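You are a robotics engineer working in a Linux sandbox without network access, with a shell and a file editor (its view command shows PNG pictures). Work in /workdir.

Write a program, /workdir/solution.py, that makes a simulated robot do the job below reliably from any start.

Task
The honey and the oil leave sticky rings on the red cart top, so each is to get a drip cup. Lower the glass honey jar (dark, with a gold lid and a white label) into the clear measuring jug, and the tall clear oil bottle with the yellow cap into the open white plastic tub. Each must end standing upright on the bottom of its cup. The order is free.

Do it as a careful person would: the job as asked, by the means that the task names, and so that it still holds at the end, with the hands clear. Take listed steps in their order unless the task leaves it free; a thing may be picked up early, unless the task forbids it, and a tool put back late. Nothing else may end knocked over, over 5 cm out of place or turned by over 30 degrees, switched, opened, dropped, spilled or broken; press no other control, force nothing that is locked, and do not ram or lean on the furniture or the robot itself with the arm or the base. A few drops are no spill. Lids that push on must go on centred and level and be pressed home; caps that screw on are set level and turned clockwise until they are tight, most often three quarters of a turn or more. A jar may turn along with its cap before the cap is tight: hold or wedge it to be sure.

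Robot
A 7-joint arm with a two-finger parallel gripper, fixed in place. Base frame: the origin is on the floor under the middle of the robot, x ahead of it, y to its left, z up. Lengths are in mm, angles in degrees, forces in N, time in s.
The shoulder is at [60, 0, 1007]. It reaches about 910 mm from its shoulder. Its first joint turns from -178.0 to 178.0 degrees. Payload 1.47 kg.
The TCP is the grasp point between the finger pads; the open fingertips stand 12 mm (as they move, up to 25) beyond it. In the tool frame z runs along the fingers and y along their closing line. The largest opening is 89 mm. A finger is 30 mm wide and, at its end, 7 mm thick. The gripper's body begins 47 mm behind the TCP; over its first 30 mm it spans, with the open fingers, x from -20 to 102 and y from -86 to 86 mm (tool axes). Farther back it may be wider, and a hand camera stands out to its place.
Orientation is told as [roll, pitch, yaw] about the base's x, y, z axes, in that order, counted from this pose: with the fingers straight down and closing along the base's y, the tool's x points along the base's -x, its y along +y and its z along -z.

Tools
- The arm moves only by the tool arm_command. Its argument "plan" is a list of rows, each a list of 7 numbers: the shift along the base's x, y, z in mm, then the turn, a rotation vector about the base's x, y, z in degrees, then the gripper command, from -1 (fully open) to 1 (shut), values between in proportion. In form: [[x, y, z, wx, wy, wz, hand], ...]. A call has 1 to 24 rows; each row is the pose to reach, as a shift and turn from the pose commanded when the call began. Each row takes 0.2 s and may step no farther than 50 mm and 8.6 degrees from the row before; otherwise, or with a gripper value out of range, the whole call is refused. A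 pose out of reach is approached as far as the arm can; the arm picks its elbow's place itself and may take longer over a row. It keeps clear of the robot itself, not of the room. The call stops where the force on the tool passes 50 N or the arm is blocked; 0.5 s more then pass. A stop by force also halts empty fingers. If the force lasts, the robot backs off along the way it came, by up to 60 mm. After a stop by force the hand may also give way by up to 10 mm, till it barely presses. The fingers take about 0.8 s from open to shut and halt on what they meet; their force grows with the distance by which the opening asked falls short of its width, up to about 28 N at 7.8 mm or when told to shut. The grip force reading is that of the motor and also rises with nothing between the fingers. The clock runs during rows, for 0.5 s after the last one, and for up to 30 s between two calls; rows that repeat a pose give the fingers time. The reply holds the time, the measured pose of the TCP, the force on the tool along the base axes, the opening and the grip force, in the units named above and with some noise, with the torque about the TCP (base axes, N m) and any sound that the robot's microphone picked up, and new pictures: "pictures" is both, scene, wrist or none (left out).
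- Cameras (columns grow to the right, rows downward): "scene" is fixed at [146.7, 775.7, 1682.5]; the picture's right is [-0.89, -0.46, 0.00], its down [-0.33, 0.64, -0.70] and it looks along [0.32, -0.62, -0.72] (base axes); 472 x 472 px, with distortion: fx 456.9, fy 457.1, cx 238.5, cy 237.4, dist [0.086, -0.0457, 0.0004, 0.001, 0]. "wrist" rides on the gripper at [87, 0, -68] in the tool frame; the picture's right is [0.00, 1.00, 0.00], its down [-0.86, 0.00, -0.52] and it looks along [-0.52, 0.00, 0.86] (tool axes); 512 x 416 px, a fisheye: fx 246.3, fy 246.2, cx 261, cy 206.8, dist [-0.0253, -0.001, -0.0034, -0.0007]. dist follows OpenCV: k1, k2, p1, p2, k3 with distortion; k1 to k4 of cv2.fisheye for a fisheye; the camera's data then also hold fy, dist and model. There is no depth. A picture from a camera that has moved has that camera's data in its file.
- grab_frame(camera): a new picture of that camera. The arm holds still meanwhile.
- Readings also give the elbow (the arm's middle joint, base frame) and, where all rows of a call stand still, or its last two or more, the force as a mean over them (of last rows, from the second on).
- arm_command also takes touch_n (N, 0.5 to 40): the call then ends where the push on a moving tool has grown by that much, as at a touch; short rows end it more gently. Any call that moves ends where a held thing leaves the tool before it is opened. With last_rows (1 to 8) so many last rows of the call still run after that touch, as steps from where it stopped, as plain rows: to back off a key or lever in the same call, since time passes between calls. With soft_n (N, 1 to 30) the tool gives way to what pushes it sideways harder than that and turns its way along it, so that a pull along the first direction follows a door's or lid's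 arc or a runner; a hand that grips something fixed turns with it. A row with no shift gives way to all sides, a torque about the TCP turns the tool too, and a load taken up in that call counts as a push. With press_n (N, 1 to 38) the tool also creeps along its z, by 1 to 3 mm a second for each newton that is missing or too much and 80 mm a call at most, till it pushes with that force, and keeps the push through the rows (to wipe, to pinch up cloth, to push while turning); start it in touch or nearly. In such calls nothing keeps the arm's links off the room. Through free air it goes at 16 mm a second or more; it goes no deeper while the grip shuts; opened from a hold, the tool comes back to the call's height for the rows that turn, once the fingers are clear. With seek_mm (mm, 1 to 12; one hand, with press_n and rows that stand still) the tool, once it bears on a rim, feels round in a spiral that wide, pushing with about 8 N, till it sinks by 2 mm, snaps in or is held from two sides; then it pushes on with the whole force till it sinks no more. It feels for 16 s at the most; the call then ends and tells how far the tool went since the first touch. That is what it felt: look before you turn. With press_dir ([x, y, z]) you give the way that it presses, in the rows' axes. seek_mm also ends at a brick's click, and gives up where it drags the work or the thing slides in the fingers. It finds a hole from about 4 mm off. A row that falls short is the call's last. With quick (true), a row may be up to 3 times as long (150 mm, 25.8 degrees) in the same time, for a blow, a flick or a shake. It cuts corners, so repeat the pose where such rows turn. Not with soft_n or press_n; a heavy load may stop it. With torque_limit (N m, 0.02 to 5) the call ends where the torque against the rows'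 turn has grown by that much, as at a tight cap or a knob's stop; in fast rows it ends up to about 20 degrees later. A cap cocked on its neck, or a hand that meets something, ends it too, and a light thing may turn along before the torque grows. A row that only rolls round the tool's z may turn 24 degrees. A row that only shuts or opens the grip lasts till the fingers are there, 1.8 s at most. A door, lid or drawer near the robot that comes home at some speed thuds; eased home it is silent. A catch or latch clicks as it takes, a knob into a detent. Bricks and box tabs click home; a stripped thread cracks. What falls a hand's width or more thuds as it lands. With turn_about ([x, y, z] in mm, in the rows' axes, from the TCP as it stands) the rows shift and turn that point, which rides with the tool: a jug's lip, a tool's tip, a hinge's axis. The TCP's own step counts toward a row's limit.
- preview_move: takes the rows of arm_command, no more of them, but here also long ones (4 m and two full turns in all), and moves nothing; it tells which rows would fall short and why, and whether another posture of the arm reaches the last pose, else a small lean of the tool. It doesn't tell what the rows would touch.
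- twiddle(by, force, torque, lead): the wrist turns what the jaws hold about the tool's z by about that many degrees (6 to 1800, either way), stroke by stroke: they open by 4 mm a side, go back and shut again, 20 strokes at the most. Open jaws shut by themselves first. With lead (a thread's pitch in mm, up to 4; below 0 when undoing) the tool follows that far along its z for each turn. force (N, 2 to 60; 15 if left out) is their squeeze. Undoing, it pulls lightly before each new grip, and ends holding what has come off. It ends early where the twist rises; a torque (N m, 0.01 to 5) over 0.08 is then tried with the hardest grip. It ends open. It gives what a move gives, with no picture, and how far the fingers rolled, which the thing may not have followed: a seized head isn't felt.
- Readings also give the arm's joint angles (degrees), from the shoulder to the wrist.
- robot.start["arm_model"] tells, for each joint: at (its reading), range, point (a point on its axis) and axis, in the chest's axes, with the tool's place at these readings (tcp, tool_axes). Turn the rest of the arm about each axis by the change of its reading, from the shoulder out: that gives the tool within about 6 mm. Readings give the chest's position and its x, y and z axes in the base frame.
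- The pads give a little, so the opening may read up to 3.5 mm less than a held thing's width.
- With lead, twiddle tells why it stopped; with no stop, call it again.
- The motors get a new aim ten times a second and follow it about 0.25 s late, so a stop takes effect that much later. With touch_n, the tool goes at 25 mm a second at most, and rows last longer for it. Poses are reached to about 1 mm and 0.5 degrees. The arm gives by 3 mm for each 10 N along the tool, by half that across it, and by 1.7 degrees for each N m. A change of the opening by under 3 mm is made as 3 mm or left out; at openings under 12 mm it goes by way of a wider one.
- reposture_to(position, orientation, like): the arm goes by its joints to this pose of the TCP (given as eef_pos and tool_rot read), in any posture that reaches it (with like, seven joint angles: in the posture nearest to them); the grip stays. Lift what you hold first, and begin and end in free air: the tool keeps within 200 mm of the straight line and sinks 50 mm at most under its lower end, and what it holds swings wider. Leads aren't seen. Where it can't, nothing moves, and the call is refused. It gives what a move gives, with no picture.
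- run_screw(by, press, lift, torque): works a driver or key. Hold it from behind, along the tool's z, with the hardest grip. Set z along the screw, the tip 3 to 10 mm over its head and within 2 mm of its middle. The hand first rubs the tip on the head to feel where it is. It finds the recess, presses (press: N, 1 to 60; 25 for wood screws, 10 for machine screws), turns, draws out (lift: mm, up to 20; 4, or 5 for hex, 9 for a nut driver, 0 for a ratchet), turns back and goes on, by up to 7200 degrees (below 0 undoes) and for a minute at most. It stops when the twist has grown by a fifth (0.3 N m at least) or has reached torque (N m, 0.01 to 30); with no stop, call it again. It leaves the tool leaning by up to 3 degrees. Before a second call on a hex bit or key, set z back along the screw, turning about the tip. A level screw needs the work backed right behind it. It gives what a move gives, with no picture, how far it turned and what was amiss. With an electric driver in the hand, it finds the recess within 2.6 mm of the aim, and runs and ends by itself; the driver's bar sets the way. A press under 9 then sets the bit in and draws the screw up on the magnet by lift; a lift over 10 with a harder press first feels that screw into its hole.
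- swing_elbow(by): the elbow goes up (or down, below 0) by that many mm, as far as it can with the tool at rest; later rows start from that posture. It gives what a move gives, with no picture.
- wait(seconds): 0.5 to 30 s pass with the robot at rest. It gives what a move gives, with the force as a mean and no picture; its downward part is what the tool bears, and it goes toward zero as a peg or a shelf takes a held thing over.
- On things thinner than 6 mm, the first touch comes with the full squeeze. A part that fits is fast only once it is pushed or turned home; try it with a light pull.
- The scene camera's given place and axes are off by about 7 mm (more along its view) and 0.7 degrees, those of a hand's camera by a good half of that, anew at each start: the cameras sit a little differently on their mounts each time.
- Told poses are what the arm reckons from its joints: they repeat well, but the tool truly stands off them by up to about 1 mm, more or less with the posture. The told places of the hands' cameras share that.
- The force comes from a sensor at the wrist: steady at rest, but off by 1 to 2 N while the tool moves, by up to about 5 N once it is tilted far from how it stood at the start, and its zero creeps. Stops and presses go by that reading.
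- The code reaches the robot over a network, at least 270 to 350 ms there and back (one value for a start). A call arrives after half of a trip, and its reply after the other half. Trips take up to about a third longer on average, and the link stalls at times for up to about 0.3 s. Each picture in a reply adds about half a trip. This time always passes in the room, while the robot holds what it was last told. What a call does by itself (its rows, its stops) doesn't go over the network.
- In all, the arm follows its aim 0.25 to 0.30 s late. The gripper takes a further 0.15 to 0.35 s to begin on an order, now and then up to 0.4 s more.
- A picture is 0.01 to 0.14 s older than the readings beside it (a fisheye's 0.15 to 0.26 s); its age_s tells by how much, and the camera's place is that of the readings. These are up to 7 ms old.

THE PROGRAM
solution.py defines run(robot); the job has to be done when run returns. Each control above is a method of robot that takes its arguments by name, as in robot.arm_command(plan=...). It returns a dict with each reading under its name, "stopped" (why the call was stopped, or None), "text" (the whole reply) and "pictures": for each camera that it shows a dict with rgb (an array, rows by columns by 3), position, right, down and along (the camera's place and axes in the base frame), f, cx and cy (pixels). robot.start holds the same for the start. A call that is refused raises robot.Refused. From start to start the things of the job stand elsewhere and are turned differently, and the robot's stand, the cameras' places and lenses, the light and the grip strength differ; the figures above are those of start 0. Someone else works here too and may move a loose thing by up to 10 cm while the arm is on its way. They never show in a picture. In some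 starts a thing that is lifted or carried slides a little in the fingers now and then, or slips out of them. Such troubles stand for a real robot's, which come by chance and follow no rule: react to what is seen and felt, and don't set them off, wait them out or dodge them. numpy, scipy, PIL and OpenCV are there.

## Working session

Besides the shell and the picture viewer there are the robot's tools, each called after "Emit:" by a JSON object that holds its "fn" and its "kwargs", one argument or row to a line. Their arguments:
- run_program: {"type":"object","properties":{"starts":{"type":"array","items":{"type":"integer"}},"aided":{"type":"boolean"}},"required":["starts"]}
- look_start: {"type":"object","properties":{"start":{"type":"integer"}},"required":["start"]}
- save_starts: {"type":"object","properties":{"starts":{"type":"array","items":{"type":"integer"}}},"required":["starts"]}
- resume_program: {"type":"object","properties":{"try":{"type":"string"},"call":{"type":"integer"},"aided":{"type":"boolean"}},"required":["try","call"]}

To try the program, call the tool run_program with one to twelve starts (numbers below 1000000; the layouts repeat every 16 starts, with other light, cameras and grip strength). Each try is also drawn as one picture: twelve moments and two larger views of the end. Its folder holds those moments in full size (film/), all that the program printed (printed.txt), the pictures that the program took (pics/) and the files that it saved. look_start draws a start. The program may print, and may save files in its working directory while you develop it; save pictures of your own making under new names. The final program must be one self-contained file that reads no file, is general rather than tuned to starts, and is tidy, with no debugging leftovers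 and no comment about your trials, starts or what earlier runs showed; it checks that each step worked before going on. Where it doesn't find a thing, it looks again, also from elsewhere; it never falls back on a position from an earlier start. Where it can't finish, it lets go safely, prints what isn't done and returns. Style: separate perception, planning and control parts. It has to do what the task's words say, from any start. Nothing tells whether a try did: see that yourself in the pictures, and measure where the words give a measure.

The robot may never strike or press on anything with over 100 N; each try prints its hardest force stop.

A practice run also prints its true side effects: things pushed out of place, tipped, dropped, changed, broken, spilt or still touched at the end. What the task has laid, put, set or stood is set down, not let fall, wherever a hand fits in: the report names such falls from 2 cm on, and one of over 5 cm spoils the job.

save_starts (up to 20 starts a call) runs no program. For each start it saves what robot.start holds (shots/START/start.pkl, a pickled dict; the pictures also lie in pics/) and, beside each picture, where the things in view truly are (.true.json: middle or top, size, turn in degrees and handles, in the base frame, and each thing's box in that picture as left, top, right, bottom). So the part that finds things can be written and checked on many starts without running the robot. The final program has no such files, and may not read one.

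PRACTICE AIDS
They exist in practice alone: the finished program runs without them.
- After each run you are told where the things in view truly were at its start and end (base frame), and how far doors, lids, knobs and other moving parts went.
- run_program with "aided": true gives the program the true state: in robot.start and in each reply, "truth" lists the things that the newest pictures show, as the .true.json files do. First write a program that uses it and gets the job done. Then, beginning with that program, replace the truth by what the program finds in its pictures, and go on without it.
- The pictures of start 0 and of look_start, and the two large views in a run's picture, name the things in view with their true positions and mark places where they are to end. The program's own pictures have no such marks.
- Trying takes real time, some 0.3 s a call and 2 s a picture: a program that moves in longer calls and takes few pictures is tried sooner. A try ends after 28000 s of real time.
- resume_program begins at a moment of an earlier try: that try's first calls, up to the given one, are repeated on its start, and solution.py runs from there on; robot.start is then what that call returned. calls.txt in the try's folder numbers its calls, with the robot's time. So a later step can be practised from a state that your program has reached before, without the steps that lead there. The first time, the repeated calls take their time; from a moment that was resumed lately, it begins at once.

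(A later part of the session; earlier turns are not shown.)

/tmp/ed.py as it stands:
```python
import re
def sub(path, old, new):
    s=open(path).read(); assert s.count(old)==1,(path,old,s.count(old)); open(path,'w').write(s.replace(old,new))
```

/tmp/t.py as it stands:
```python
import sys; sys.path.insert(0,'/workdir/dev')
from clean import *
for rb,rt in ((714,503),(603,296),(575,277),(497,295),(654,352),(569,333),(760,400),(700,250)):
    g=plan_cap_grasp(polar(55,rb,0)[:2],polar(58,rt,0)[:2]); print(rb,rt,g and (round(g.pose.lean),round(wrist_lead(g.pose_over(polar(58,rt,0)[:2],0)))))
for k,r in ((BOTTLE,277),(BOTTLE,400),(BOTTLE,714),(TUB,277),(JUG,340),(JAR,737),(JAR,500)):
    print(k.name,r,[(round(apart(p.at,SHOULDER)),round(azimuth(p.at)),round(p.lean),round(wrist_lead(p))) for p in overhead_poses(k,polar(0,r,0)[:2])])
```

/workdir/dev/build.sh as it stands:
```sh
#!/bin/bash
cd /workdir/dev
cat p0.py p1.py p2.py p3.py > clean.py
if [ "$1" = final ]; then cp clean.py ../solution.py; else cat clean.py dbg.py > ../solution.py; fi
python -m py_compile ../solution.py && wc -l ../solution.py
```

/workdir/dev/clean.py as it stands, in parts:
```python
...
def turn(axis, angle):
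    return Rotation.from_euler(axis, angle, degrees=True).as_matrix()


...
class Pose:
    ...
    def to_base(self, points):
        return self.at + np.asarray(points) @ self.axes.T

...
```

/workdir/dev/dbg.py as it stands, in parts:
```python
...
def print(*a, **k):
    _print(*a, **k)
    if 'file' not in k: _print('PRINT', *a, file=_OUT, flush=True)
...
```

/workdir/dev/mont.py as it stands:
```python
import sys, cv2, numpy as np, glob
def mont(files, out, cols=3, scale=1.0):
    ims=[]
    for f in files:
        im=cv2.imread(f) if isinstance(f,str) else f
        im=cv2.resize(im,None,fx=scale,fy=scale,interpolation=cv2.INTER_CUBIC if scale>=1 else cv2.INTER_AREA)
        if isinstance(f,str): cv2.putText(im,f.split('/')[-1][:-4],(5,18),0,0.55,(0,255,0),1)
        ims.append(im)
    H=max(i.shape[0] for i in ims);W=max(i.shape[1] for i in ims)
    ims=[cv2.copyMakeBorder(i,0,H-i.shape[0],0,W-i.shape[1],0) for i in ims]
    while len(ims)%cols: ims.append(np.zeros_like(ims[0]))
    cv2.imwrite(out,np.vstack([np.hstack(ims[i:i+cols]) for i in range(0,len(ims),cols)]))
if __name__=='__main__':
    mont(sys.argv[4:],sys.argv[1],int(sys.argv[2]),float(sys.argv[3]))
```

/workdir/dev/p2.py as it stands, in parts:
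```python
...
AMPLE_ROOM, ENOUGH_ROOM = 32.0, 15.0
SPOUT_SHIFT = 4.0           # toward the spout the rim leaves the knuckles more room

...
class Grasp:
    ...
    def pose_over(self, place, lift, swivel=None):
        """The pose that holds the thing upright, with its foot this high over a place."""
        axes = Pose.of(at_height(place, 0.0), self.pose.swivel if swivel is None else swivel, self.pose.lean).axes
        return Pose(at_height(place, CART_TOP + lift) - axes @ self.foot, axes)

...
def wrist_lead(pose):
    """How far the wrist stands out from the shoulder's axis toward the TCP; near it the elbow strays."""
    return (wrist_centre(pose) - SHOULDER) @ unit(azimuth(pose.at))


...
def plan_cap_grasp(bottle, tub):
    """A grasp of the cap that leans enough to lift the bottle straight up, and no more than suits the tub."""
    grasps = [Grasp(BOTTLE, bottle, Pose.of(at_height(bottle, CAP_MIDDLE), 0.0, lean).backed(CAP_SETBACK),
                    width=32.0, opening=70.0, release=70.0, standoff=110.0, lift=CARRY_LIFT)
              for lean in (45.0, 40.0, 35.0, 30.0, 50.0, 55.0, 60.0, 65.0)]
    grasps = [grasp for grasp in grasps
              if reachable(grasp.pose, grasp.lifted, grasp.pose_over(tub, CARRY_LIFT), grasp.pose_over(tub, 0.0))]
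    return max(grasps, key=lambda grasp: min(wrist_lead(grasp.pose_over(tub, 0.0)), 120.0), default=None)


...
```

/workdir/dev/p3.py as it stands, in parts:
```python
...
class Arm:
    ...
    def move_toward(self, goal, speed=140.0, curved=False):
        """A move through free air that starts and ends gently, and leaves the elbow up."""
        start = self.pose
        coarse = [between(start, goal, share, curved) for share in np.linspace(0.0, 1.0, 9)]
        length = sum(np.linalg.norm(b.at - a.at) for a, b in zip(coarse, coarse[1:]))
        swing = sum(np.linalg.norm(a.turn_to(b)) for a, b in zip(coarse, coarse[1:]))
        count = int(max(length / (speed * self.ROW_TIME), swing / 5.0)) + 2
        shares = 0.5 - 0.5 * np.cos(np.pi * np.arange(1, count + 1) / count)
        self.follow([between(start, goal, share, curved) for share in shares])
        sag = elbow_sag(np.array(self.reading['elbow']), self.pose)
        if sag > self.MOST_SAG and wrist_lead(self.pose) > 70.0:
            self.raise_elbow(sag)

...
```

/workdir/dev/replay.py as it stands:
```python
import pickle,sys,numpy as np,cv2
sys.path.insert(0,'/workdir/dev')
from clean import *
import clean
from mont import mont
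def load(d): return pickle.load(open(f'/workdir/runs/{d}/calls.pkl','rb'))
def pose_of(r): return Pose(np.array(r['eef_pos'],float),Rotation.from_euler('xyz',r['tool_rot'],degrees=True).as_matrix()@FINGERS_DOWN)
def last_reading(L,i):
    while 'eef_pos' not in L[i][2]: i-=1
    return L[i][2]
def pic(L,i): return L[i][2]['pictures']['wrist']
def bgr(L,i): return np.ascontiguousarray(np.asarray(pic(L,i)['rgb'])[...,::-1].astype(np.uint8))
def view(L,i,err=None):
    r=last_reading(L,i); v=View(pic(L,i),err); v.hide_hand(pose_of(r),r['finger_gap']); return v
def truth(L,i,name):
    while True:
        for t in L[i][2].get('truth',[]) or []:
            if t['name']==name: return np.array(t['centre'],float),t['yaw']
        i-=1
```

View /workdir/runs/014_start137/film.png

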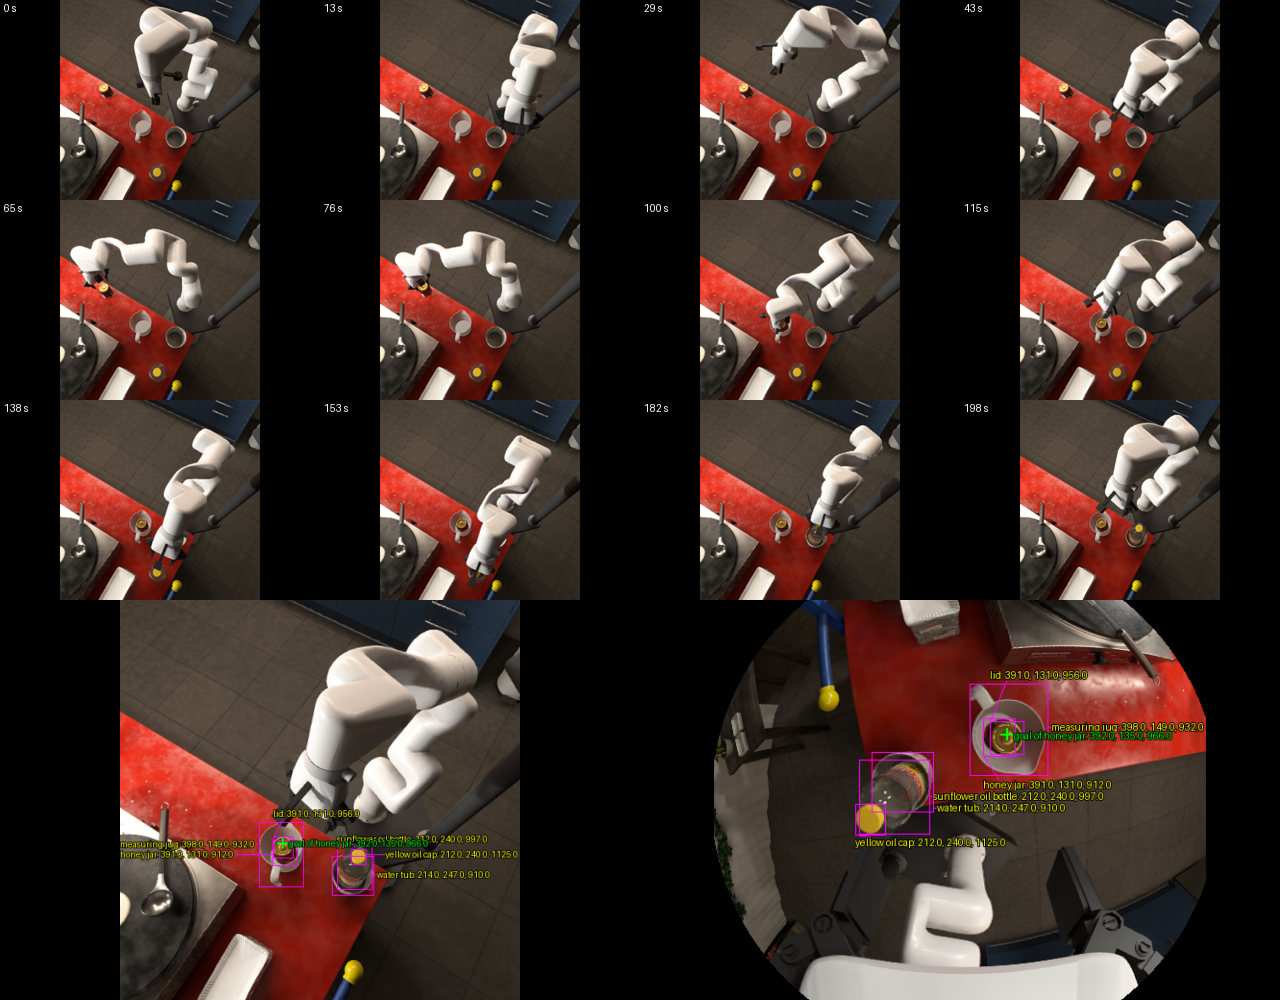

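```bash
cd /workdir; cat > dev/hang.py <<'E'
import sys,glob,os; sys.path.insert(0,'/workdir/dev')
from replay import *
for d in sorted(sum([glob.glob(f'/workdir/runs/{p}_start*') for p in sys.argv[1:]],[])):
    L=load(os.path.basename(d)); out=[]; lean=None
    for i,(n,kw,r) in enumerate(L):
        if 'eef_pos' in r and abs(r['finger_gap']-32)<2:
            ts=[t for t in r.get('truth',[]) or [] if t['name']=='sunflower oil bottle']
            if not ts: continue
            p=pose_of(r); lean=p.lean; cap=p.to_base([0,0,13]); e=turn('z',-p.heading)@(np.array(ts[0]['centre'])-cap)
            tq=turn('z',-p.heading)@np.array(r['wrist_torque'])
            out.append(f"({e[0]:.0f},{e[1]:.0f},{e[2]+129:.0f}|{tq[1]:.2f})")
    print(os.path.basename(d),lean and round(lean),' '.join(out[:9]))
E
python dev/hang.py 011 012 013 014
```

```text
011_start17 45 (0,0,-0|-0.17) (-0,2,-0|-0.03) (-1,2,-0|-0.07) (1,1,-1|-0.04) (1,1,-0|-0.00) (2,0,-1|-0.02) (2,1,-0|-0.07) (1,1,-1|0.03) (2,1,-1|-0.03)
012_start11 45 (-1,1,-1|0.05) (-1,1,-1|0.12) (-0,1,-1|0.13) (1,1,-1|0.16) (1,-1,-1|0.19) (1,-0,-1|0.17) (1,-1,-2|0.11) (1,-0,-1|0.15) (0,-0,-1|0.18)
012_start112 45 (0,1,-0|0.02) (0,0,-1|0.09) (0,0,-0|0.08) (2,-1,-1|0.10) (0,-0,-0|0.04) (2,-0,-1|0.04) (1,0,-2|0.05) (2,1,-1|0.09) (2,1,-1|0.02)
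012_start114 45 (4,1,-0|0.02) (2,1,0|0.20) (2,1,-0|0.15) (3,0,-0|0.18) (3,1,-0|0.10) (4,0,0|0.13) (4,0,0|0.14) (4,0,0|0.14) (4,1,0|0.20)
012_start115 45 (1,0,-1|-0.06) (-0,0,-0|0.01) (-0,-0,-1|-0.02) (0,1,-1|0.01) (0,-0,-1|0.05) (0,-1,-0|0.04) (-0,-0,-1|0.09) (-0,0,-1|0.02) (-1,0,-1|-0.05)
012_start116 45 (1,0,0|0.07) (0,1,0|0.13) (1,0,0|0.13) (2,1,0|0.16) (2,-0,-0|0.15) (2,0,-0|0.16) (2,-0,0|0.14) (1,1,-1|0.15) (1,0,-1|0.14)
012_start118 45 (2,1,-1|-0.06) (1,-1,-1|0.09) (1,-1,-1|0.06) (2,-0,-1|0.15) (1,-1,-0|0.05) (0,1,-1|0.12) (-0,0,-1|0.07) (-0,-0,-1|0.08) (-0,-0,-1|0.06)
012_start122 45 (0,0,-0|-0.07) (-1,-1,-1|0.03) (-1,-2,-0|0.03) (-0,-2,-0|0.01) (-1,-1,-1|0.08) (-0,0,-1|0.06) (-0,-0,-1|0.06) (-0,-0,-0|0.02) (-0,-1,-1|0.02)
012_start126 45 (1,-0,1|0.07) (1,0,1|0.15) (-0,-0,1|0.14) (-1,-1,0|0.04) (-1,-0,-0|0.10) (-1,-0,-0|0.10) (-0,0,0|0.02) (-1,-1,0|0.08) (-2,0,0|0.11)
013_start11 45 (-0,1,-1|0.01) (0,0,-1|0.10) (-0,1,-1|0.05) (-0,1,-1|0.02) (-2,1,-1|0.06) (-2,1,-0|0.07) (-2,2,-1|0.05) (-1,2,-1|0.11) (-1,2,-1|0.12)
013_start114 45 (1,-0,-0|0.04) (1,0,-0|0.06) (1,0,-0|0.11) (1,1,0|0.10) (2,1,0|0.10) (2,1,-1|0.10) (2,0,-0|0.10) (1,-0,-0|0.16) (2,1,-0|0.14)
013_start118 45 (0,1,-0|-0.02) (-1,-1,-1|0.11) (-0,-0,-1|0.04) (1,1,-0|0.08) (1,-1,-1|0.10) (0,0,-0|0.08) (1,-1,-1|0.04) (1,0,-1|0.07) (0,-0,-1|0.11)
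013_start122 45 (-0,-1,0|-0.08) (-0,-3,-27|0.06) (-1,-1,1|-0.07) (-1,-1,0|0.03) (-1,-1,0|0.02) (-1,-1,1|0.01) (-1,-0,0|0.04) (-1,-0,0|0.04) (-1,-0,0|0.02)
013_start126 45 (1,-0,0|0.05) (-0,-0,0|0.14) (-0,-0,-1|0.07) (-0,1,-0|0.12) (1,0,-1|0.12) (1,1,-0|0.13) (1,1,0|0.16) (1,1,-0|0.16) (0,1,-0|0.19)
014_start114 30 (1,-0,-0|-0.00) (-0,0,-0|0.10) (-1,-0,-1|0.05) (-2,1,-1|0.07) (-1,0,-1|0.01) (-2,0,-1|0.09) (-3,0,-0|0.01) (-3,-0,-1|0.02) (-3,0,-0|0.00)
014_start126 40 (-0,0,0|0.06) (-0,-0,-0|0.14) (0,0,-0|0.16) (0,0,-0|0.14) (0,1,-1|0.14) (1,1,-0|0.09) (0,0,-0|0.13) (0,0,0|0.15) (0,-0,0|0.13)
014_start128 45 (-0,-1,0|0.24) (-2,-2,-0|0.13) (-2,-2,0|0.10) (-2,-2,-0|0.12) (-1,-1,-0|0.15) (-1,-1,-0|0.12) (-1,-1,-0|0.16) (-1,-2,-0|0.12) (-1,-1,0|0.12)
014_start129 45 (0,0,0|-0.03) (1,1,-1|0.06) (1,1,-0|0.05) (1,-1,-1|0.02) (0,1,0|0.05) (1,0,-1|0.03) (1,-0,-0|0.07) (1,-0,-1|0.06) (1,1,-0|0.06)
014_start132 45 (-0,0,-1|0.04) (-1,1,-0|0.11) (-1,1,-1|0.11) (-2,2,-1|0.10) (-0,1,-1|0.17) (-1,0,-1|0.12) (-1,1,-0|0.16) (-1,1,-1|0.11) (-0,1,-1|0.12)
014_start133 35 (1,-0,1|-0.12) (0,1,0|-0.02) (0,1,1|-0.02) (1,0,-0|-0.04) (-0,1,-1|-0.01) (-0,-0,-0|-0.10) (-1,0,-0|-0.06) (-1,-0,-0|-0.06) (-1,-0,-0|-0.04)
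014_start137 30 (1,1,-1|-0.04) (-0,-1,-1|0.01) (-1,0,-1|0.02) (-3,0,-1|0.02) (-4,-0,-1|-0.01) (-4,-1,-1|-0.04) (-5,0,-1|-0.04) (-4,-0,-1|-0.02) (-6,-1,-1|-0.01)
014_start27 30 (1,1,-1|0.17) (2,-1,-1|0.22) (2,-1,-1|0.22) (3,-1,-1|0.26) (3,-1,-1|0.27) (4,-1,-1|0.29) (3,-1,-1|0.27) (4,-1,-1|0.27) (4,-1,-1|0.27)
```

```bash
cd /workdir; grep -B1 swing_elbow runs/014_start27/trace.txt | grep -v '^--' | cut -c1-150 | sed 's/F=\[[^]]*\]//' | head -34
```

```text
   #12 arm_command n=6 t=21.2 p=[370.5, -137.5, 1280.2]  gap=88.8 q=[-83, -61, 19, 122, 48, 79, -37] ez=1192 
   #13 swing_elbow n=0 t=22.4 p=[370.7, -137.5, 1280.3]  gap=88.8 q=[-83, -61, 19, 122, 48, 79, -37] ez=1192 
   #15 arm_command n=6 t=24.9 p=[354.4, -59.9, 1279.4]  gap=88.8 q=[-83, -57, 20, 109, 43, 102, -40] ez=1208 
   #16 swing_elbow n=0 t=26.1 p=[354.5, -60.1, 1279.5]  gap=88.8 q=[-83, -57, 20, 109, 43, 102, -40] ez=1208 
   #18 arm_command n=5 t=28.6 p=[399.8, 3.3, 1279.5]  gap=88.8 q=[-80, -67, 20, 120, 61, 95, -46] ez=1165 
   #19 swing_elbow n=0 t=29.8 p=[399.8, 3.4, 1279.7]  gap=88.8 q=[-80, -67, 20, 120, 61, 95, -46] ez=1166 
   #21 arm_command n=5 t=32.1 p=[352.3, 67.0, 1280.8]  gap=88.8 q=[-82, -63, 19, 106, 55, 118, -51] ez=1183 
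   #22 swing_elbow n=0 t=33.3 p=[352.5, 66.9, 1280.6]  gap=88.8 q=[-82, -63, 19, 106, 55, 118, -51] ez=1184 
   #24 arm_command n=9 t=39.1 p=[300.0, -84.9, 1199.7]  gap=88.8 q=[-96, -63, 22, 117, 37, 113, -47] ez=1182 
   #25 swing_elbow n=0 t=40.4 p=[300.6, -84.8, 1199.7]  gap=88.8 q=[-86, -60, 22, 118, 32, 108, -41] ez=1197 
   #27 arm_command n=6 t=43.0 p=[306.6, -191.1, 1200.1]  gap=88.8 q=[-96, -58, 23, 123, 36, 90, -34] ez=1203 
   #28 swing_elbow n=0 t=44.2 p=[306.6, -190.9, 1200.1]  gap=88.8 q=[-89, -56, 21, 124, 32, 87, -31] ez=1211 
   #38 arm_command n=12 t=61.6 p=[310.9, -627.2, 1127.9]  gap=88.8 q=[-125, 39, 71, 78, -3, 55, -52] ez=1223 
   #39 swing_elbow n=0 t=63.2 p=[311.2, -627.3, 1128.4]  gap=88.8 q=[-107, 26, 38, 77, 25, 58, -67] ez=1253 
   #57 arm_command n=12 t=107.2 p=[201.6, -211.3, 1199.5]  gap=88.8 q=[-131, -63, 22, 117, 36, 112, -46] ez=1185 
   #58 swing_elbow n=0 t=108.8 p=[201.5, -211.7, 1199.5]  gap=88.8 q=[-94, -52, 15, 120, 19, 98, -23] ez=1227 
   #62 arm_command n=6 t=113.9 p=[299.7, -85.6, 1199.7]  gap=88.8 q=[-82, -59, 21, 118, 30, 105, -38] ez=1201 
   #63 swing_elbow n=0 t=115.1 p=[299.8, -85.8, 1199.7]  gap=88.8 q=[-82, -58, 21, 118, 30, 105, -38] ez=1202 
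   #84 arm_command n=4 t=150.4 p=[300.1, -521.1, 985.6]  gap=59.2 q=[-112, 34, 63, 87, -30, 78, 49] ez=1238 
   #85 swing_elbow n=0 t=152.0 p=[299.6, -521.7, 985.9]  gap=59.2 q=[-92, 23, 32, 88, -12, 73, 38] ez=1261 
   #102 arm_command n=7 t=193.3 p=[294.3, -69.5, 1200.0]  gap=88.8 q=[-83, -59, 21, 117, 30, 110, -40] ez=1199 
   #103 swing_elbow n=0 t=194.5 p=[294.3, -69.8, 1200.0]  gap=88.8 q=[-83, -59, 21, 117, 30, 110, -40] ez=1199 
   #105 arm_command n=3 t=196.6 p=[279.5, -96.8, 1200.1]  gap=88.8 q=[-85, -58, 20, 117, 28, 108, -38] ez=1204 
   #106 swing_elbow n=0 t=197.8 p=[279.7, -96.7, 1200.0]  gap=88.8 q=[-83, -57, 20, 117, 27, 108, -37] ez=1207 
   #108 arm_command n=6 t=200.3 p=[316.0, -9.7, 1199.4]  gap=88.8 q=[-80, -64, 23, 117, 37, 113, -48] ez=1180 
   #109 swing_elbow n=0 t=201.5 p=[316.0, -10.1, 1199.5]  gap=88.8 q=[-80, -64, 23, 117, 37, 113, -48] ez=1180 
   #111 arm_command n=6 t=204.1 p=[286.3, 81.1, 1200.1]  gap=88.8 q=[-79, -70, 21, 113, 42, 128, -62] ez=1153 
   #112 swing_elbow n=0 t=205.2 p=[286.2, 81.4, 1200.0]  gap=88.8 q=[-79, -70, 21, 113, 42, 128, -62] ez=1153 
   #114 arm_command n=8 t=208.3 p=[471.6, 96.4, 1249.0]  gap=88.8 q=[-90, -67, 33, 107, 72, 107, -47] ez=1163 
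   #115 swing_elbow n=0 t=209.6 p=[471.1, 96.5, 1249.5]  gap=88.8 q=[-76, -58, 36, 109, 61, 94, -42] ez=1198 
   #117 arm_command n=5 t=212.0 p=[532.7, 19.0, 1248.6]  gap=88.8 q=[-88, -52, 44, 103, 59, 87, -38] ez=1219 
   #118 swing_elbow n=0 t=213.9 p=[533.5, 19.3, 1248.4]  gap=88.8 q=[-36, -26, 27, 107, 19, 62, -14] ez=1290 
```

```bash
cd /workdir; cat > /tmp/e2.py <<'E'
import sys; sys.path.insert(0,'/tmp')
from ed import sub
P2='dev/p2.py'; P3='dev/p3.py'
sub(P2,'(45.0, 40.0, 35.0, 30.0, 50.0, 55.0, 60.0, 65.0)','(45.0, 40.0, 35.0, 50.0, 55.0, 60.0, 65.0)')
sub(P2,'min(wrist_lead(grasp.pose_over(tub, 0.0)), 120.0)','min(wrist_lead(grasp.pose_over(tub, 0.0)), LEAST_LEAD)')
sub(P2,"SPOUT_SHIFT = 4.0 ","LEAST_LEAD = 65.0           # with the wrist nearer to the shoulder's axis, the elbow has no clear top place\nSPOUT_SHIFT = 4.0 ")
sub(P2,"toward the TCP; near it the elbow strays.","toward the TCP.")
sub(P3,'wrist_lead(self.pose) > 70.0','wrist_lead(self.pose) > LEAST_LEAD')
E
python /tmp/e2.py && dev/build.sh; python /tmp/t.py | head -8
cat > dev/moved.py <<'E'
import sys,glob,os; sys.path.insert(0,'/workdir/dev')
from replay import *
for d in sorted(sum([glob.glob(f'/workdir/runs/{p}_start*') for p in sys.argv[1:]],[])):
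    L=load(os.path.basename(d)); last={}; held=False; out=[]; lastgrip=-9
    for i,(n,kw,r) in enumerate(L):
        if 'finger_gap' in r and r.get('grasp_force',0)>12: lastgrip=i
        ts=r.get('truth',[]) or []; names=[t['name'] for t in ts]
        for t in ts:
            if names.count(t['name'])>1 or t['name'] in ('lid','yellow oil cap','paper tray'): continue
            c=np.array(t['centre']); k=t['name']
            if k in last and np.linalg.norm(c-last[k][0])>6 and (k not in('honey jar','sunflower oil bottle') or lastgrip<last[k][1]-1): out.append(f"{k}#{last[k][1]}-{i}:{last[k][0]}->{c}")
            last[k]=(c,i)
    if out: print(os.path.basename(d),*out[:5])
E
python dev/moved.py 011 012 013 014
```

```text
1187 ../solution.py
714 503 (45, 265)
603 296 (40, 71)
575 277 (35, 66)
497 295 (40, 70)
654 352 (45, 114)
569 333 (45, 95)
760 400 (55, 143)
700 250 (45, 12)
```

Emit:
{"fn": "run_program", "kwargs": {
  "starts": [131,134,135,136,138,140,141,143,146,153],
  "aided": true
}}

```text
start 131: the program ran to its end; ended at 274 s after 137 calls; force stops 0; side effects: none; picture: runs/015_start131/film.png
truly, at the start (base frame, mm): honey jar middle [698.0, -54.0, 908.0], turned -155.0 degrees; measuring jug middle [434.0, 176.0, 932.0], turned 119.0 degrees; sunflower oil bottle middle [439.0, 502.0, 993.0], turned 36.0 degrees; water tub middle [291.0, 335.0, 910.0], turned -6.0 degrees
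truly, at the end (base frame, mm): honey jar middle [443.0, 160.0, 912.0], turned -123.0 degrees; measuring jug middle [434.0, 176.0, 932.0], turned 119.0 degrees; sunflower oil bottle middle [292.0, 335.0, 997.0], turned 38.0 degrees; water tub middle [291.0, 335.0, 910.0], turned -6.0 degrees; yellow oil cap middle [292.0, 335.0, 1125.0], turned 38.0 degrees; lid middle [443.0, 160.0, 956.0], turned -123.0 degrees
truly, parts that move: thermostat dial turns from 0 (shut) to 240 (open) degrees: 0 at the start, 0 to 0 on the way, 0 at the end; griddle power switch turns from -14 (shut) to 14 (open) degrees: -14 at the start, -14 to -14 on the way, -14 at the end
The honey jar stands in the measuring jug.
The oil bottle stands in the white tub.

start 134: the program ran to its end; ended at 263 s after 138 calls; force stops 0; side effects: none; picture: runs/015_start134/film.png
truly, at the start (base frame, mm): honey jar middle [574.0, 89.0, 908.0], turned -3.0 degrees; measuring jug middle [414.0, 175.0, 932.0], turned 42.0 degrees; sunflower oil bottle middle [437.0, 526.0, 993.0], turned -146.0 degrees; water tub middle [283.0, 290.0, 910.0], turned -117.0 degrees; yellow oil cap middle [437.0, 526.0, 1122.0], turned -146.0 degrees; lid middle [574.0, 89.0, 952.0], turned -3.0 degrees
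truly, at the end (base frame, mm): measuring jug middle [414.0, 175.0, 932.0], turned 42.0 degrees; sunflower oil bottle middle [282.0, 291.0, 997.0], turned -149.0 degrees; water tub middle [283.0, 290.0, 910.0], turned -117.0 degrees; yellow oil cap middle [282.0, 291.0, 1125.0], turned -149.0 degrees; lid middle [399.0, 165.0, 956.0], turned 14.0 degrees
truly, parts that move: thermostat dial turns from 0 (shut) to 240 (open) degrees: 0 at the start, 0 to 0 on the way, 0 at the end; griddle power switch turns from -14 (shut) to 14 (open) degrees: -14 at the start, -14 to -14 on the way, -14 at the end; right cart cupboard door turns from 0 (shut) to 108 (open) degrees: 0 at the start, 0 to 0 on the way, 0 at the end
The honey jar stands in the measuring jug.
The oil bottle stands in the white tub.

start 135: the program ran to its end; ended at 192 s after 101 calls; force stops 0; side effects: none; picture: runs/015_start135/film.png
truly, at the start (base frame, mm): honey jar middle [548.0, -50.0, 908.0], turned -10.0 degrees; measuring jug middle [460.0, 204.0, 932.0], turned 115.0 degrees; sunflower oil bottle middle [445.0, 550.0, 993.0], turned -59.0 degrees; water tub middle [351.0, 391.0, 910.0], turned -4.0 degrees; lid middle [548.0, -50.0, 952.0], turned -10.0 degrees; ladle middle [730.0, 137.0, 1046.0], turned -95.0 degrees; thermostat dial middle [701.0, 87.0, 933.0], turned to 0.0 degrees (shut 0.0, open 240.0)
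truly, at the end (base frame, mm): honey jar middle [468.0, 188.0, 912.0], turned 19.0 degrees; measuring jug middle [460.0, 204.0, 932.0], turned 115.0 degrees; sunflower oil bottle middle [352.0, 387.0, 997.0], turned -60.0 degrees; water tub middle [351.0, 391.0, 910.0], turned -4.0 degrees; yellow oil cap middle [352.0, 387.0, 1125.0], turned -60.0 degrees; lid middle [468.0, 188.0, 956.0], turned 19.0 degrees
truly, parts that move: thermostat dial turns from 0 (shut) to 240 (open) degrees: 0 at the start, 0 to 0 on the way, 0 at the end; griddle power switch turns from -14 (shut) to 14 (open) degrees: -14 at the start, -14 to -14 on the way, -14 at the end
The honey jar stands in the measuring jug.
The oil bottle stands in the white tub.

start 136: the program ran to its end; ended at 293 s after 162 calls; force stops 0; side effects: none; picture: runs/015_start136/film.png
truly, at the start (base frame, mm): honey jar middle [601.0, -153.0, 908.0], turned -143.0 degrees; measuring jug middle [473.0, 109.0, 932.0], turned 41.0 degrees; sunflower oil bottle middle [384.0, 455.0, 993.0], turned 45.0 degrees; water tub middle [262.0, 313.0, 910.0], turned -95.0 degrees; yellow oil cap middle [384.0, 455.0, 1122.0], turned 45.0 degrees
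truly, at the end (base frame, mm): honey jar middle [457.0, 98.0, 912.0], turned -116.0 degrees; measuring jug middle [473.0, 109.0, 932.0], turned 41.0 degrees; sunflower oil bottle middle [262.0, 313.0, 997.0], turned 50.0 degrees; water tub middle [262.0, 313.0, 910.0], turned -95.0 degrees; yellow oil cap middle [262.0, 313.0, 1125.0], turned 50.0 degrees; lid middle [457.0, 98.0, 956.0], turned -116.0 degrees
truly, parts that move: thermostat dial turns from 0 (shut) to 240 (open) degrees: 0 at the start, 0 to 0 on the way, 0 at the end; griddle power switch turns from -14 (shut) to 14 (open) degrees: -14 at the start, -14 to -14 on the way, -14 at the end
Starting afresh with the honey jar: the arm stopped in row 4: the held thing left the tool; the commanded pose is now the measured one.
Starting afresh with the oil bottle: the arm fell short of its goal.
While getting clear: the oil bottle is not in the fingers.
The honey jar stands in the measuring jug.
The oil bottle stands in the white tub.

start 138: the program ran to its end; ended at 402 s after 214 calls; force stops 0; side effects: none; picture: runs/015_start138/film.png
truly, at the start (base frame, mm): honey jar middle [648.0, -158.0, 908.0], turned 149.0 degrees; measuring jug middle [458.0, 155.0, 932.0], turned 56.0 degrees; sunflower oil bottle middle [482.0, 575.0, 993.0], turned -164.0 degrees; water tub middle [349.0, 412.0, 910.0], turned -106.0 degrees; ladle middle [730.0, 137.0, 1046.0], turned -95.0 degrees
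truly, at the end (base frame, mm): honey jar middle [446.0, 138.0, 912.0], turned 176.0 degrees; measuring jug middle [458.0, 155.0, 932.0], turned 56.0 degrees; sunflower oil bottle middle [349.0, 412.0, 997.0], turned -162.0 degrees; water tub middle [349.0, 412.0, 910.0], turned -106.0 degrees; yellow oil cap middle [349.0, 412.0, 1125.0], turned -162.0 degrees; lid middle [446.0, 138.0, 956.0], turned 176.0 degrees
truly, parts that move: thermostat dial turns from 0 (shut) to 240 (open) degrees: 0 at the start, 0 to 0 on the way, 0 at the end; griddle power switch turns from -14 (shut) to 14 (open) degrees: -14 at the start, -14 to -14 on the way, -14 at the end
Starting afresh with the honey jar: the hand does not bear the weight of the honey jar.
Starting afresh with the honey jar: the arm stopped in row 16: the held thing left the tool; the commanded pose is now the measured one.
The honey jar stands in the measuring jug.
The oil bottle stands in the white tub.

start 140: the program ran to its end; ended at 198 s after 101 calls; force stops 0; side effects: none; picture: runs/015_start140/film.png
truly, at the start (base frame, mm): honey jar middle [590.0, -62.0, 908.0], turned 158.0 degrees; measuring jug middle [368.0, 203.0, 932.0], turned 70.0 degrees; sunflower oil bottle middle [428.0, 496.0, 993.0], turned -106.0 degrees; water tub middle [243.0, 355.0, 910.0], turned 46.0 degrees; yellow oil cap middle [428.0, 496.0, 1122.0], turned -106.0 degrees; paper tray middle [566.0, 429.0, 981.0], turned -41.0 degrees; paper tray middle [566.0, 429.0, 979.0], turned -41.0 degrees; paper tray middle [566.0, 429.0, 973.0], turned -41.0 degrees; paper tray middle [566.0, 429.0, 971.0], turned -41.0 degrees; paper tray pack middle [566.0, 429.0, 940.0], turned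 -41.0 degrees
truly, at the end (base frame, mm): honey jar middle [362.0, 185.0, 912.0], turned -110.0 degrees; measuring jug middle [368.0, 203.0, 932.0], turned 70.0 degrees; sunflower oil bottle middle [244.0, 353.0, 997.0], turned -94.0 degrees; water tub middle [243.0, 355.0, 910.0], turned 46.0 degrees; yellow oil cap middle [245.0, 353.0, 1125.0], turned -94.0 degrees; lid middle [362.0, 185.0, 956.0], turned -110.0 degrees
truly, parts that move: thermostat dial turns from 0 (shut) to 240 (open) degrees: 0 at the start, 0 to 0 on the way, 0 at the end; griddle power switch turns from -14 (shut) to 14 (open) degrees: -14 at the start, -14 to -14 on the way, -14 at the end
The honey jar stands in the measuring jug.
The oil bottle stands in the white tub.

start 141: the program ran to its end; ended at 199 s after 101 calls; force stops 0; side effects: none; picture: runs/015_start141/film.png
truly, at the start (base frame, mm): honey jar middle [542.0, -59.0, 908.0], turned 38.0 degrees; measuring jug middle [433.0, 102.0, 932.0], turned -116.0 degrees; sunflower oil bottle middle [440.0, 516.0, 993.0], turned -152.0 degrees; water tub middle [319.0, 309.0, 910.0], turned 117.0 degrees; lid middle [542.0, -59.0, 952.0], turned 38.0 degrees
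truly, at the end (base frame, mm): honey jar middle [440.0, 117.0, 912.0], turned 64.0 degrees; measuring jug middle [433.0, 102.0, 932.0], turned -116.0 degrees; sunflower oil bottle middle [320.0, 308.0, 997.0], turned -156.0 degrees; water tub middle [319.0, 308.0, 910.0], turned 117.0 degrees; yellow oil cap middle [320.0, 308.0, 1125.0], turned -156.0 degrees; lid middle [440.0, 117.0, 956.0], turned 64.0 degrees
truly, parts that move: thermostat dial turns from 0 (shut) to 240 (open) degrees: 0 at the start, 0 to 0 on the way, 0 at the end; griddle power switch turns from -14 (shut) to 14 (open) degrees: -14 at the start, -14 to -14 on the way, -14 at the end
The honey jar stands in the measuring jug.
The oil bottle stands in the white tub.

start 143: the program ran to its end; ended at 271 s after 138 calls; force stops 0; side effects: none; picture: runs/015_start143/film.png
truly, at the start (base frame, mm): honey jar middle [571.0, 26.0, 908.0], turned 115.0 degrees; measuring jug middle [377.0, 151.0, 932.0], turned -106.0 degrees; sunflower oil bottle middle [395.0, 455.0, 993.0], turned -171.0 degrees; water tub middle [274.0, 346.0, 910.0], turned 36.0 degrees; yellow oil cap middle [395.0, 455.0, 1122.0], turned -171.0 degrees
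truly, at the end (base frame, mm): honey jar middle [380.0, 168.0, 912.0], turned 141.0 degrees; measuring jug middle [377.0, 151.0, 932.0], turned -106.0 degrees; sunflower oil bottle middle [275.0, 346.0, 997.0], turned -166.0 degrees; water tub middle [274.0, 346.0, 910.0], turned 36.0 degrees; yellow oil cap middle [275.0, 346.0, 1125.0], turned -166.0 degrees; lid middle [380.0, 168.0, 956.0], turned 141.0 degrees
truly, parts that move: thermostat dial turns from 0 (shut) to 240 (open) degrees: 0 at the start, 0 to 0 on the way, 0 at the end; griddle power switch turns from -14 (shut) to 14 (open) degrees: -14 at the start, -14 to -14 on the way, -14 at the end
The honey jar stands in the measuring jug.
The oil bottle stands in the white tub.

start 146: the program ran to its end; ended at 1539 s after 1353 calls; force stops 0; side effects: oil bottle tipped; picture: runs/015_start146/film.png
truly, at the start (base frame, mm): honey jar middle [539.0, -127.0, 908.0], turned -61.0 degrees; measuring jug middle [428.0, 104.0, 932.0], turned 71.0 degrees; sunflower oil bottle middle [409.0, 492.0, 993.0], turned 164.0 degrees; water tub middle [194.0, 264.0, 910.0], turned -20.0 degrees; yellow oil cap middle [409.0, 492.0, 1122.0], turned 164.0 degrees
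truly, at the end (base frame, mm): honey jar middle [422.0, 86.0, 912.0], turned -36.0 degrees; measuring jug middle [428.0, 104.0, 932.0], turned 71.0 degrees; sunflower oil bottle middle [506.0, 443.0, 971.0], turned 162.0 degrees; water tub middle [194.0, 264.0, 910.0], turned -20.0 degrees; lid middle [422.0, 86.0, 956.0], turned -36.0 degrees; ladle middle [694.0, 102.0, 1046.0], turned -95.0 degrees; thermostat dial middle [666.0, 52.0, 933.0], turned to 0.0 degrees (shut 0.0, open 240.0)
truly, parts that move: thermostat dial turns from 0 (shut) to 240 (open) degrees: 0 at the start, 0 to 0 on the way, 0 at the end; griddle power switch turns from -14 (shut) to 14 (open) degrees: -14 at the start, -14 to -14 on the way, -14 at the end
Starting afresh with the oil bottle: the arm stopped in row 9: the held thing left the tool; the commanded pose is now the measured one.
Starting afresh with the oil bottle: the oil bottle was not found.
Starting afresh with the oil bottle: the oil bottle was not found.
Starting afresh with the oil bottle: the oil bottle was not found.
Starting afresh with the oil bottle: the oil bottle was not found.
Starting afresh with the oil bottle: the oil bottle was not found.
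Starting afresh with the oil bottle: the oil bottle was not found.
Starting afresh with the oil bottle: the oil bottle was not found.
Starting afresh with the oil bottle: the oil bottle was not found.
Starting afresh with the oil bottle: the oil bottle was not found.
Starting afresh with the oil bottle: the oil bottle was not found.
Starting afresh with the oil bottle: the oil bottle was not found.
Giving up: the arm fell short of its goal.
The honey jar stands in the measuring jug.
Not done: the oil bottle does not stand in the white tub.

start 153: the program ran to its end; ended at 201 s after 103 calls; force stops 0; side effects: none; picture: runs/015_start153/film.png
truly, at the start (base frame, mm): honey jar middle [578.0, -148.0, 908.0], turned 56.0 degrees; measuring jug middle [398.0, 149.0, 932.0], turned 67.0 degrees; sunflower oil bottle middle [354.0, 401.0, 993.0], turned -120.0 degrees; water tub middle [216.0, 250.0, 910.0], turned 110.0 degrees; yellow oil cap middle [354.0, 401.0, 1122.0], turned -120.0 degrees
truly, at the end (base frame, mm): honey jar middle [390.0, 131.0, 912.0], turned 93.0 degrees; measuring jug middle [398.0, 149.0, 932.0], turned 67.0 degrees; sunflower oil bottle middle [216.0, 252.0, 997.0], turned -118.0 degrees; water tub middle [216.0, 250.0, 910.0], turned 110.0 degrees; yellow oil cap middle [216.0, 252.0, 1125.0], turned -118.0 degrees; lid middle [390.0, 131.0, 956.0], turned 93.0 degrees
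truly, parts that move: thermostat dial turns from 0 (shut) to 240 (open) degrees: 0 at the start, 0 to 0 on the way, 0 at the end; griddle power switch turns from -14 (shut) to 14 (open) degrees: -14 at the start, -14 to -14 on the way, -14 at the end
The honey jar stands in the measuring jug.
The oil bottle stands in the white tub.
```

```bash
cd /workdir; d=runs/015_start146;  awk '/plan_cap/{f=1} f' $d/trace.txt | cut -c1-200 | sed -n '8,30p'; echo; d=runs/015_start136;  awk '/plan_cap/{f=1} f' $d/trace.txt | cut -c1-200 | sed -n '10,34p'; echo;  grep -B9 -A8 "PRINT Starting" runs/015_start138/trace.txt | cut -c1-200
```

```text
   #79 grab_frame {'camera': 'wrist'}
<< confirm  oil bottle  -> True [410.5 490.2] last [410.4 489.9] q=0.98 d=0.48 n=11
   #80 arm_command n=13 t=144.7 p=[405.1, 483.6, 1131.6] F=[-0.2, 0.6, 0.7] gap=70.5 q=[48, -5, 6, 113, 1, 32, -1] ez=1303 
   #81 grab_frame {'camera': 'wrist'}
<< confirm  oil bottle  -> True [410.5 490.3] last [410.5 490.5] q=0.96 d=0.44 n=12
   #82 wait n=0 t=146.6 p=[405.0, 483.5, 1131.8] F=[-0.2, 0.5, 0.6] gap=70.5 q=[48, -5, 6, 113, 1, 32, -1] ez=1303 
   #83 arm_command n=3 t=148.8 p=[405.0, 483.4, 1132.1] F=[-1.3, 1.3, 1.4] gap=32.0 q=[48, -5, 6, 113, 1, 32, -1] ez=1303 
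      TRUTH bot [410.0, 490.0, 1010.0, 164.0] [82.0, 82.0, 265.0]
   #84 arm_command n=4 t=150.5 p=[406.3, 482.9, 1149.0] F=[-0.1, 0.5, -8.5] gap=32.0 q=[48, -5, 6, 110, 1, 35, -1] ez=1303 
   #85 wait n=0 t=151.9 p=[406.2, 483.0, 1148.7] F=[0.0, 0.5, -8.6] gap=32.0 q=[48, -5, 6, 110, 1, 35, -1] ez=1303 
      TRUTH bot [467.0, 461.0, 993.0, 164.0] [82.0, 82.0, 265.0]
   #86 arm_command n=16 t=154.2 p=[405.7, 483.4, 1224.5] F=[-0.3, -0.5, 1.2] gap=0.0 q=[48, -4, 6, 97, 1, 47, 0] ez=1303 stopped in row 9: the held thing left the tool; the commanded pose is 
PRINT Starting afresh with the oil bottle: the arm stopped in row 9: the held thing left the tool; the commanded pose is now the measured one.
>> recover 
>> let_go 
      TRUTH bot [506.0, 443.0, 971.0, 162.0] [82.0, 82.0, 265.0]
   #87 arm_command n=3 t=156.5 p=[405.6, 483.7, 1224.5] F=[0.0, 0.7, 0.8] gap=70.0 q=[48, -4, 6, 97, 1, 48, 0] ez=1303 
   #88 arm_command n=3 t=158.4 p=[405.6, 483.7, 1224.4] F=[0.0, 0.6, 0.8] gap=88.8 q=[48, -4, 6, 97, 1, 48, 0] ez=1303 
<< let_go -> None 
<< recover -> None 
>> locate  white tub
   #89 arm_command n=15 t=162.3 p=[237.8, 160.8, 1200.1] F=[-0.2, -0.3, 0.5] gap=88.8 q=[42, -48, 0, 119, 0, 97, 0] ez=1241 
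   #90 grab_frame {'camera': 'wrist'}

   #109 arm_command n=12 t=195.3 p=[380.3, 446.1, 1131.5] F=[0.0, 0.4, -0.2] gap=70.0 q=[54, -15, 0, 126, 0, 24, 0] ez=1304 
   #110 grab_frame {'camera': 'wrist'}
<< confirm  oil bottle  -> True [385.1 454.4] last [384.9 454.5] q=0.96 d=0.45 n=11
   #111 wait n=0 t=197.2 p=[380.4, 446.0, 1131.7] F=[0.0, 0.4, -0.1] gap=70.0 q=[54, -15, 0, 126, 0, 24, 0] ez=1304 
   #112 arm_command n=3 t=199.2 p=[379.3, 446.5, 1131.9] F=[-1.0, 1.2, 2.2] gap=32.0 q=[54, -15, 0, 126, 0, 24, 0] ez=1303 
      TRUTH bot [385.0, 456.0, 993.0, 47.0] [82.0, 82.0, 265.0]
   #113 arm_command n=4 t=200.9 p=[380.4, 447.6, 1156.8] F=[-1.7, 0.7, 4.4] gap=31.2 q=[54, -16, 0, 124, 0, 26, 0] ez=1303 
PRINT Starting afresh with the oil bottle: the arm fell short of its goal.
>> recover 
>> lower 
      TRUTH bot [382.0, 457.0, 993.0, 47.0] [82.0, 82.0, 265.0]
   #114 arm_command n=24 t=203.0 p=[380.8, 447.5, 1160.1] F=[0.5, 0.5, 0.1] gap=0.0 q=[54, -16, 0, 123, 0, 27, 0] ez=1303 stopped in row 6: the force on the tool changed by as much as was aske
PRINT While getting clear: the oil bottle is not in the fingers.
>> let_go 
      TRUTH bot [384.0, 456.0, 993.0, 47.0] [82.0, 82.0, 265.0]
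   #115 arm_command n=3 t=205.4 p=[380.4, 446.5, 1158.7] F=[0.3, 0.3, -0.5] gap=70.0 q=[54, -16, 0, 123, 0, 28, 0] ez=1303 
   #116 arm_command n=6 t=207.4 p=[380.5, 447.0, 1209.3] F=[0.2, 0.6, -0.5] gap=70.0 q=[54, -16, 0, 114, 0, 36, 0] ez=1303 
   #117 arm_command n=3 t=209.5 p=[380.5, 447.0, 1209.0] F=[0.1, 0.7, -0.5] gap=88.8 q=[54, -16, 0, 114, 0, 36, 0] ez=1303 
<< let_go -> None 
<< recover -> None 
>> locate  white tub
   #118 arm_command n=11 t=212.5 p=[285.7, 194.0, 1199.6] F=[0.4, 0.4, -0.5] gap=88.8 q=[46, -48, -2, 124, -3, 81, 3] ez=1242 
   #119 grab_frame {'camera': 'wrist'}
   #120 arm_command n=5 t=214.8 p=[251.8, 296.2, 1199.9] F=[0.3, 0.1, -0.4] gap=88.8 q=[55, -47, 1, 130, 2, 63, -1] ez=1246 
   #121 grab_frame {'camera': 'wrist'}

<< confirm  honey jar  -> True [ 647.6 -159.6] last [ 647.2 -159.7] q=0.99 d=0.44 n=11
   #55 arm_command n=13 t=95.7 p=[647.0, -159.1, 922.7] F=[-0.4, -1.3, -0.6] gap=88.9 q=[-13, 14, -3, 131, -3, -10, 3] ez=1279 
   #56 grab_frame {'camera': 'wrist'}
<< confirm  honey jar  -> True [ 647.4 -159.5] last [ 647.3 -159. ] q=0.70 d=1.11 n=12
   #57 wait n=0 t=97.6 p=[646.9, -158.9, 922.5] F=[-0.2, -1.9, 0.1] gap=88.9 q=[-13, 14, -3, 131, -3, -10, 3] ez=1279 
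   #58 arm_command n=3 t=99.7 p=[647.3, -158.7, 922.6] F=[0.0, -1.2, -1.1] gap=67.1 q=[-12, 14, -3, 131, -2, -10, 3] ez=1279 
      TRUTH jar [651.0, -161.0, 908.0, 145.0] [70.0, 70.0, 96.0]
   #59 arm_command n=4 t=102.2 p=[648.2, -159.8, 942.0] F=[2.0, -1.0, 1.9] gap=67.9 q=[-14, 11, -1, 131, -3, -7, 2] ez=1284 
   #60 wait n=0 t=103.5 p=[648.2, -159.8, 942.1] F=[1.9, -0.7, 1.8] gap=67.9 q=[-14, 11, -1, 131, -3, -7, 2] ez=1284 
PRINT Starting afresh with the honey jar: the hand does not bear the weight of the honey jar.
>> recover 
>> lower 
   #61 arm_command n=22 t=104.8 p=[648.2, -159.8, 942.0] F=[0.6, -0.9, -0.5] gap=67.9 q=[-14, 11, -2, 131, -3, -7, 2] ez=1284 stopped in row 2: the force on the tool changed by as much as was aske
<< lower -> True 
>> let_go 
   #62 arm_command n=3 t=107.0 p=[648.2, -159.8, 942.1] F=[0.1, -1.0, -1.2] gap=88.9 q=[-14, 11, -2, 131, -3, -7, 2] ez=1284 
   #63 arm_command n=10 t=109.8 p=[577.8, -140.2, 1013.7] F=[0.2, -1.2, -1.6] gap=88.9 q=[-21, -10, 7, 142, 4, 3, -3] ez=1305 
   #64 arm_command n=11 t=112.9 p=[577.6, -141.2, 1128.5] F=[-0.1, -1.2, -1.2] gap=88.9 q=[-20, -18, 4, 129, 5, 23, -4] ez=1302 
--
<< confirm  honey jar  -> True [580.  -62.3] last [579.6 -62. ] q=0.94 d=0.62 n=7
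   #123 wait n=0 t=219.2 p=[579.6, -62.1, 968.0] F=[-0.3, 0.1, -0.1] gap=76.0 q=[-7, 10, 0, 104, 0, 66, 44] ez=1286 
      TRUTH jar [579.0, -62.0, 908.0, 153.0] [70.0, 70.0, 96.0]
   #124 arm_command n=3 t=221.9 p=[579.7, -62.5, 968.6] F=[-0.2, 1.3, 0.4] gap=58.5 q=[-7, 10, 0, 104, 0, 66, 44] ez=1286 
      TRUTH jar [579.0, -62.0, 925.0, 153.0] [70.0, 70.0, 96.0]
   #125 arm_command n=4 t=223.6 p=[579.7, -62.1, 985.9] F=[-0.1, 0.1, -5.1] gap=58.5 q=[-6, 10, 0, 102, 0, 69, 45] ez=1287 
   #126 wait n=0 t=224.9 p=[579.8, -62.2, 986.0] F=[-0.2, 0.0, -5.0] gap=58.5 q=[-6, 10, 0, 102, 0, 69, 45] ez=1287 
      TRUTH jar [581.0, -62.0, 908.0, 159.0] [70.0, 70.0, 96.0]
   #127 arm_command n=16 t=229.1 p=[579.9, -62.9, 1128.0] F=[0.1, -0.2, -0.2] gap=25.0 q=[-7, 11, 0, 77, 0, 92, 44] ez=1285 stopped in row 16: the held thing left the tool; the commanded pose is
PRINT Starting afresh with the honey jar: the arm stopped in row 16: the held thing left the tool; the commanded pose is now the measured one.
>> recover 
>> let_go 
   #128 arm_command n=3 t=231.4 p=[580.1, -62.9, 1128.2] F=[-0.2, 0.1, 0.4] gap=64.4 q=[-7, 11, 0, 77, 0, 92, 44] ez=1285 
   #129 arm_command n=3 t=233.5 p=[580.1, -62.9, 1128.2] F=[-0.1, 0.2, 0.4] gap=88.9 q=[-7, 11, 0, 77, 0, 92, 44] ez=1285 
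<< let_go -> None 
<< recover -> None 
>> locate  measuring jug
   #130 arm_command n=14 t=237.2 p=[398.6, 30.1, 1199.5] F=[0.2, -0.6, -0.7] gap=88.9 q=[8, -47, -2, 129, -2, 67, 2] ez=1244 
```

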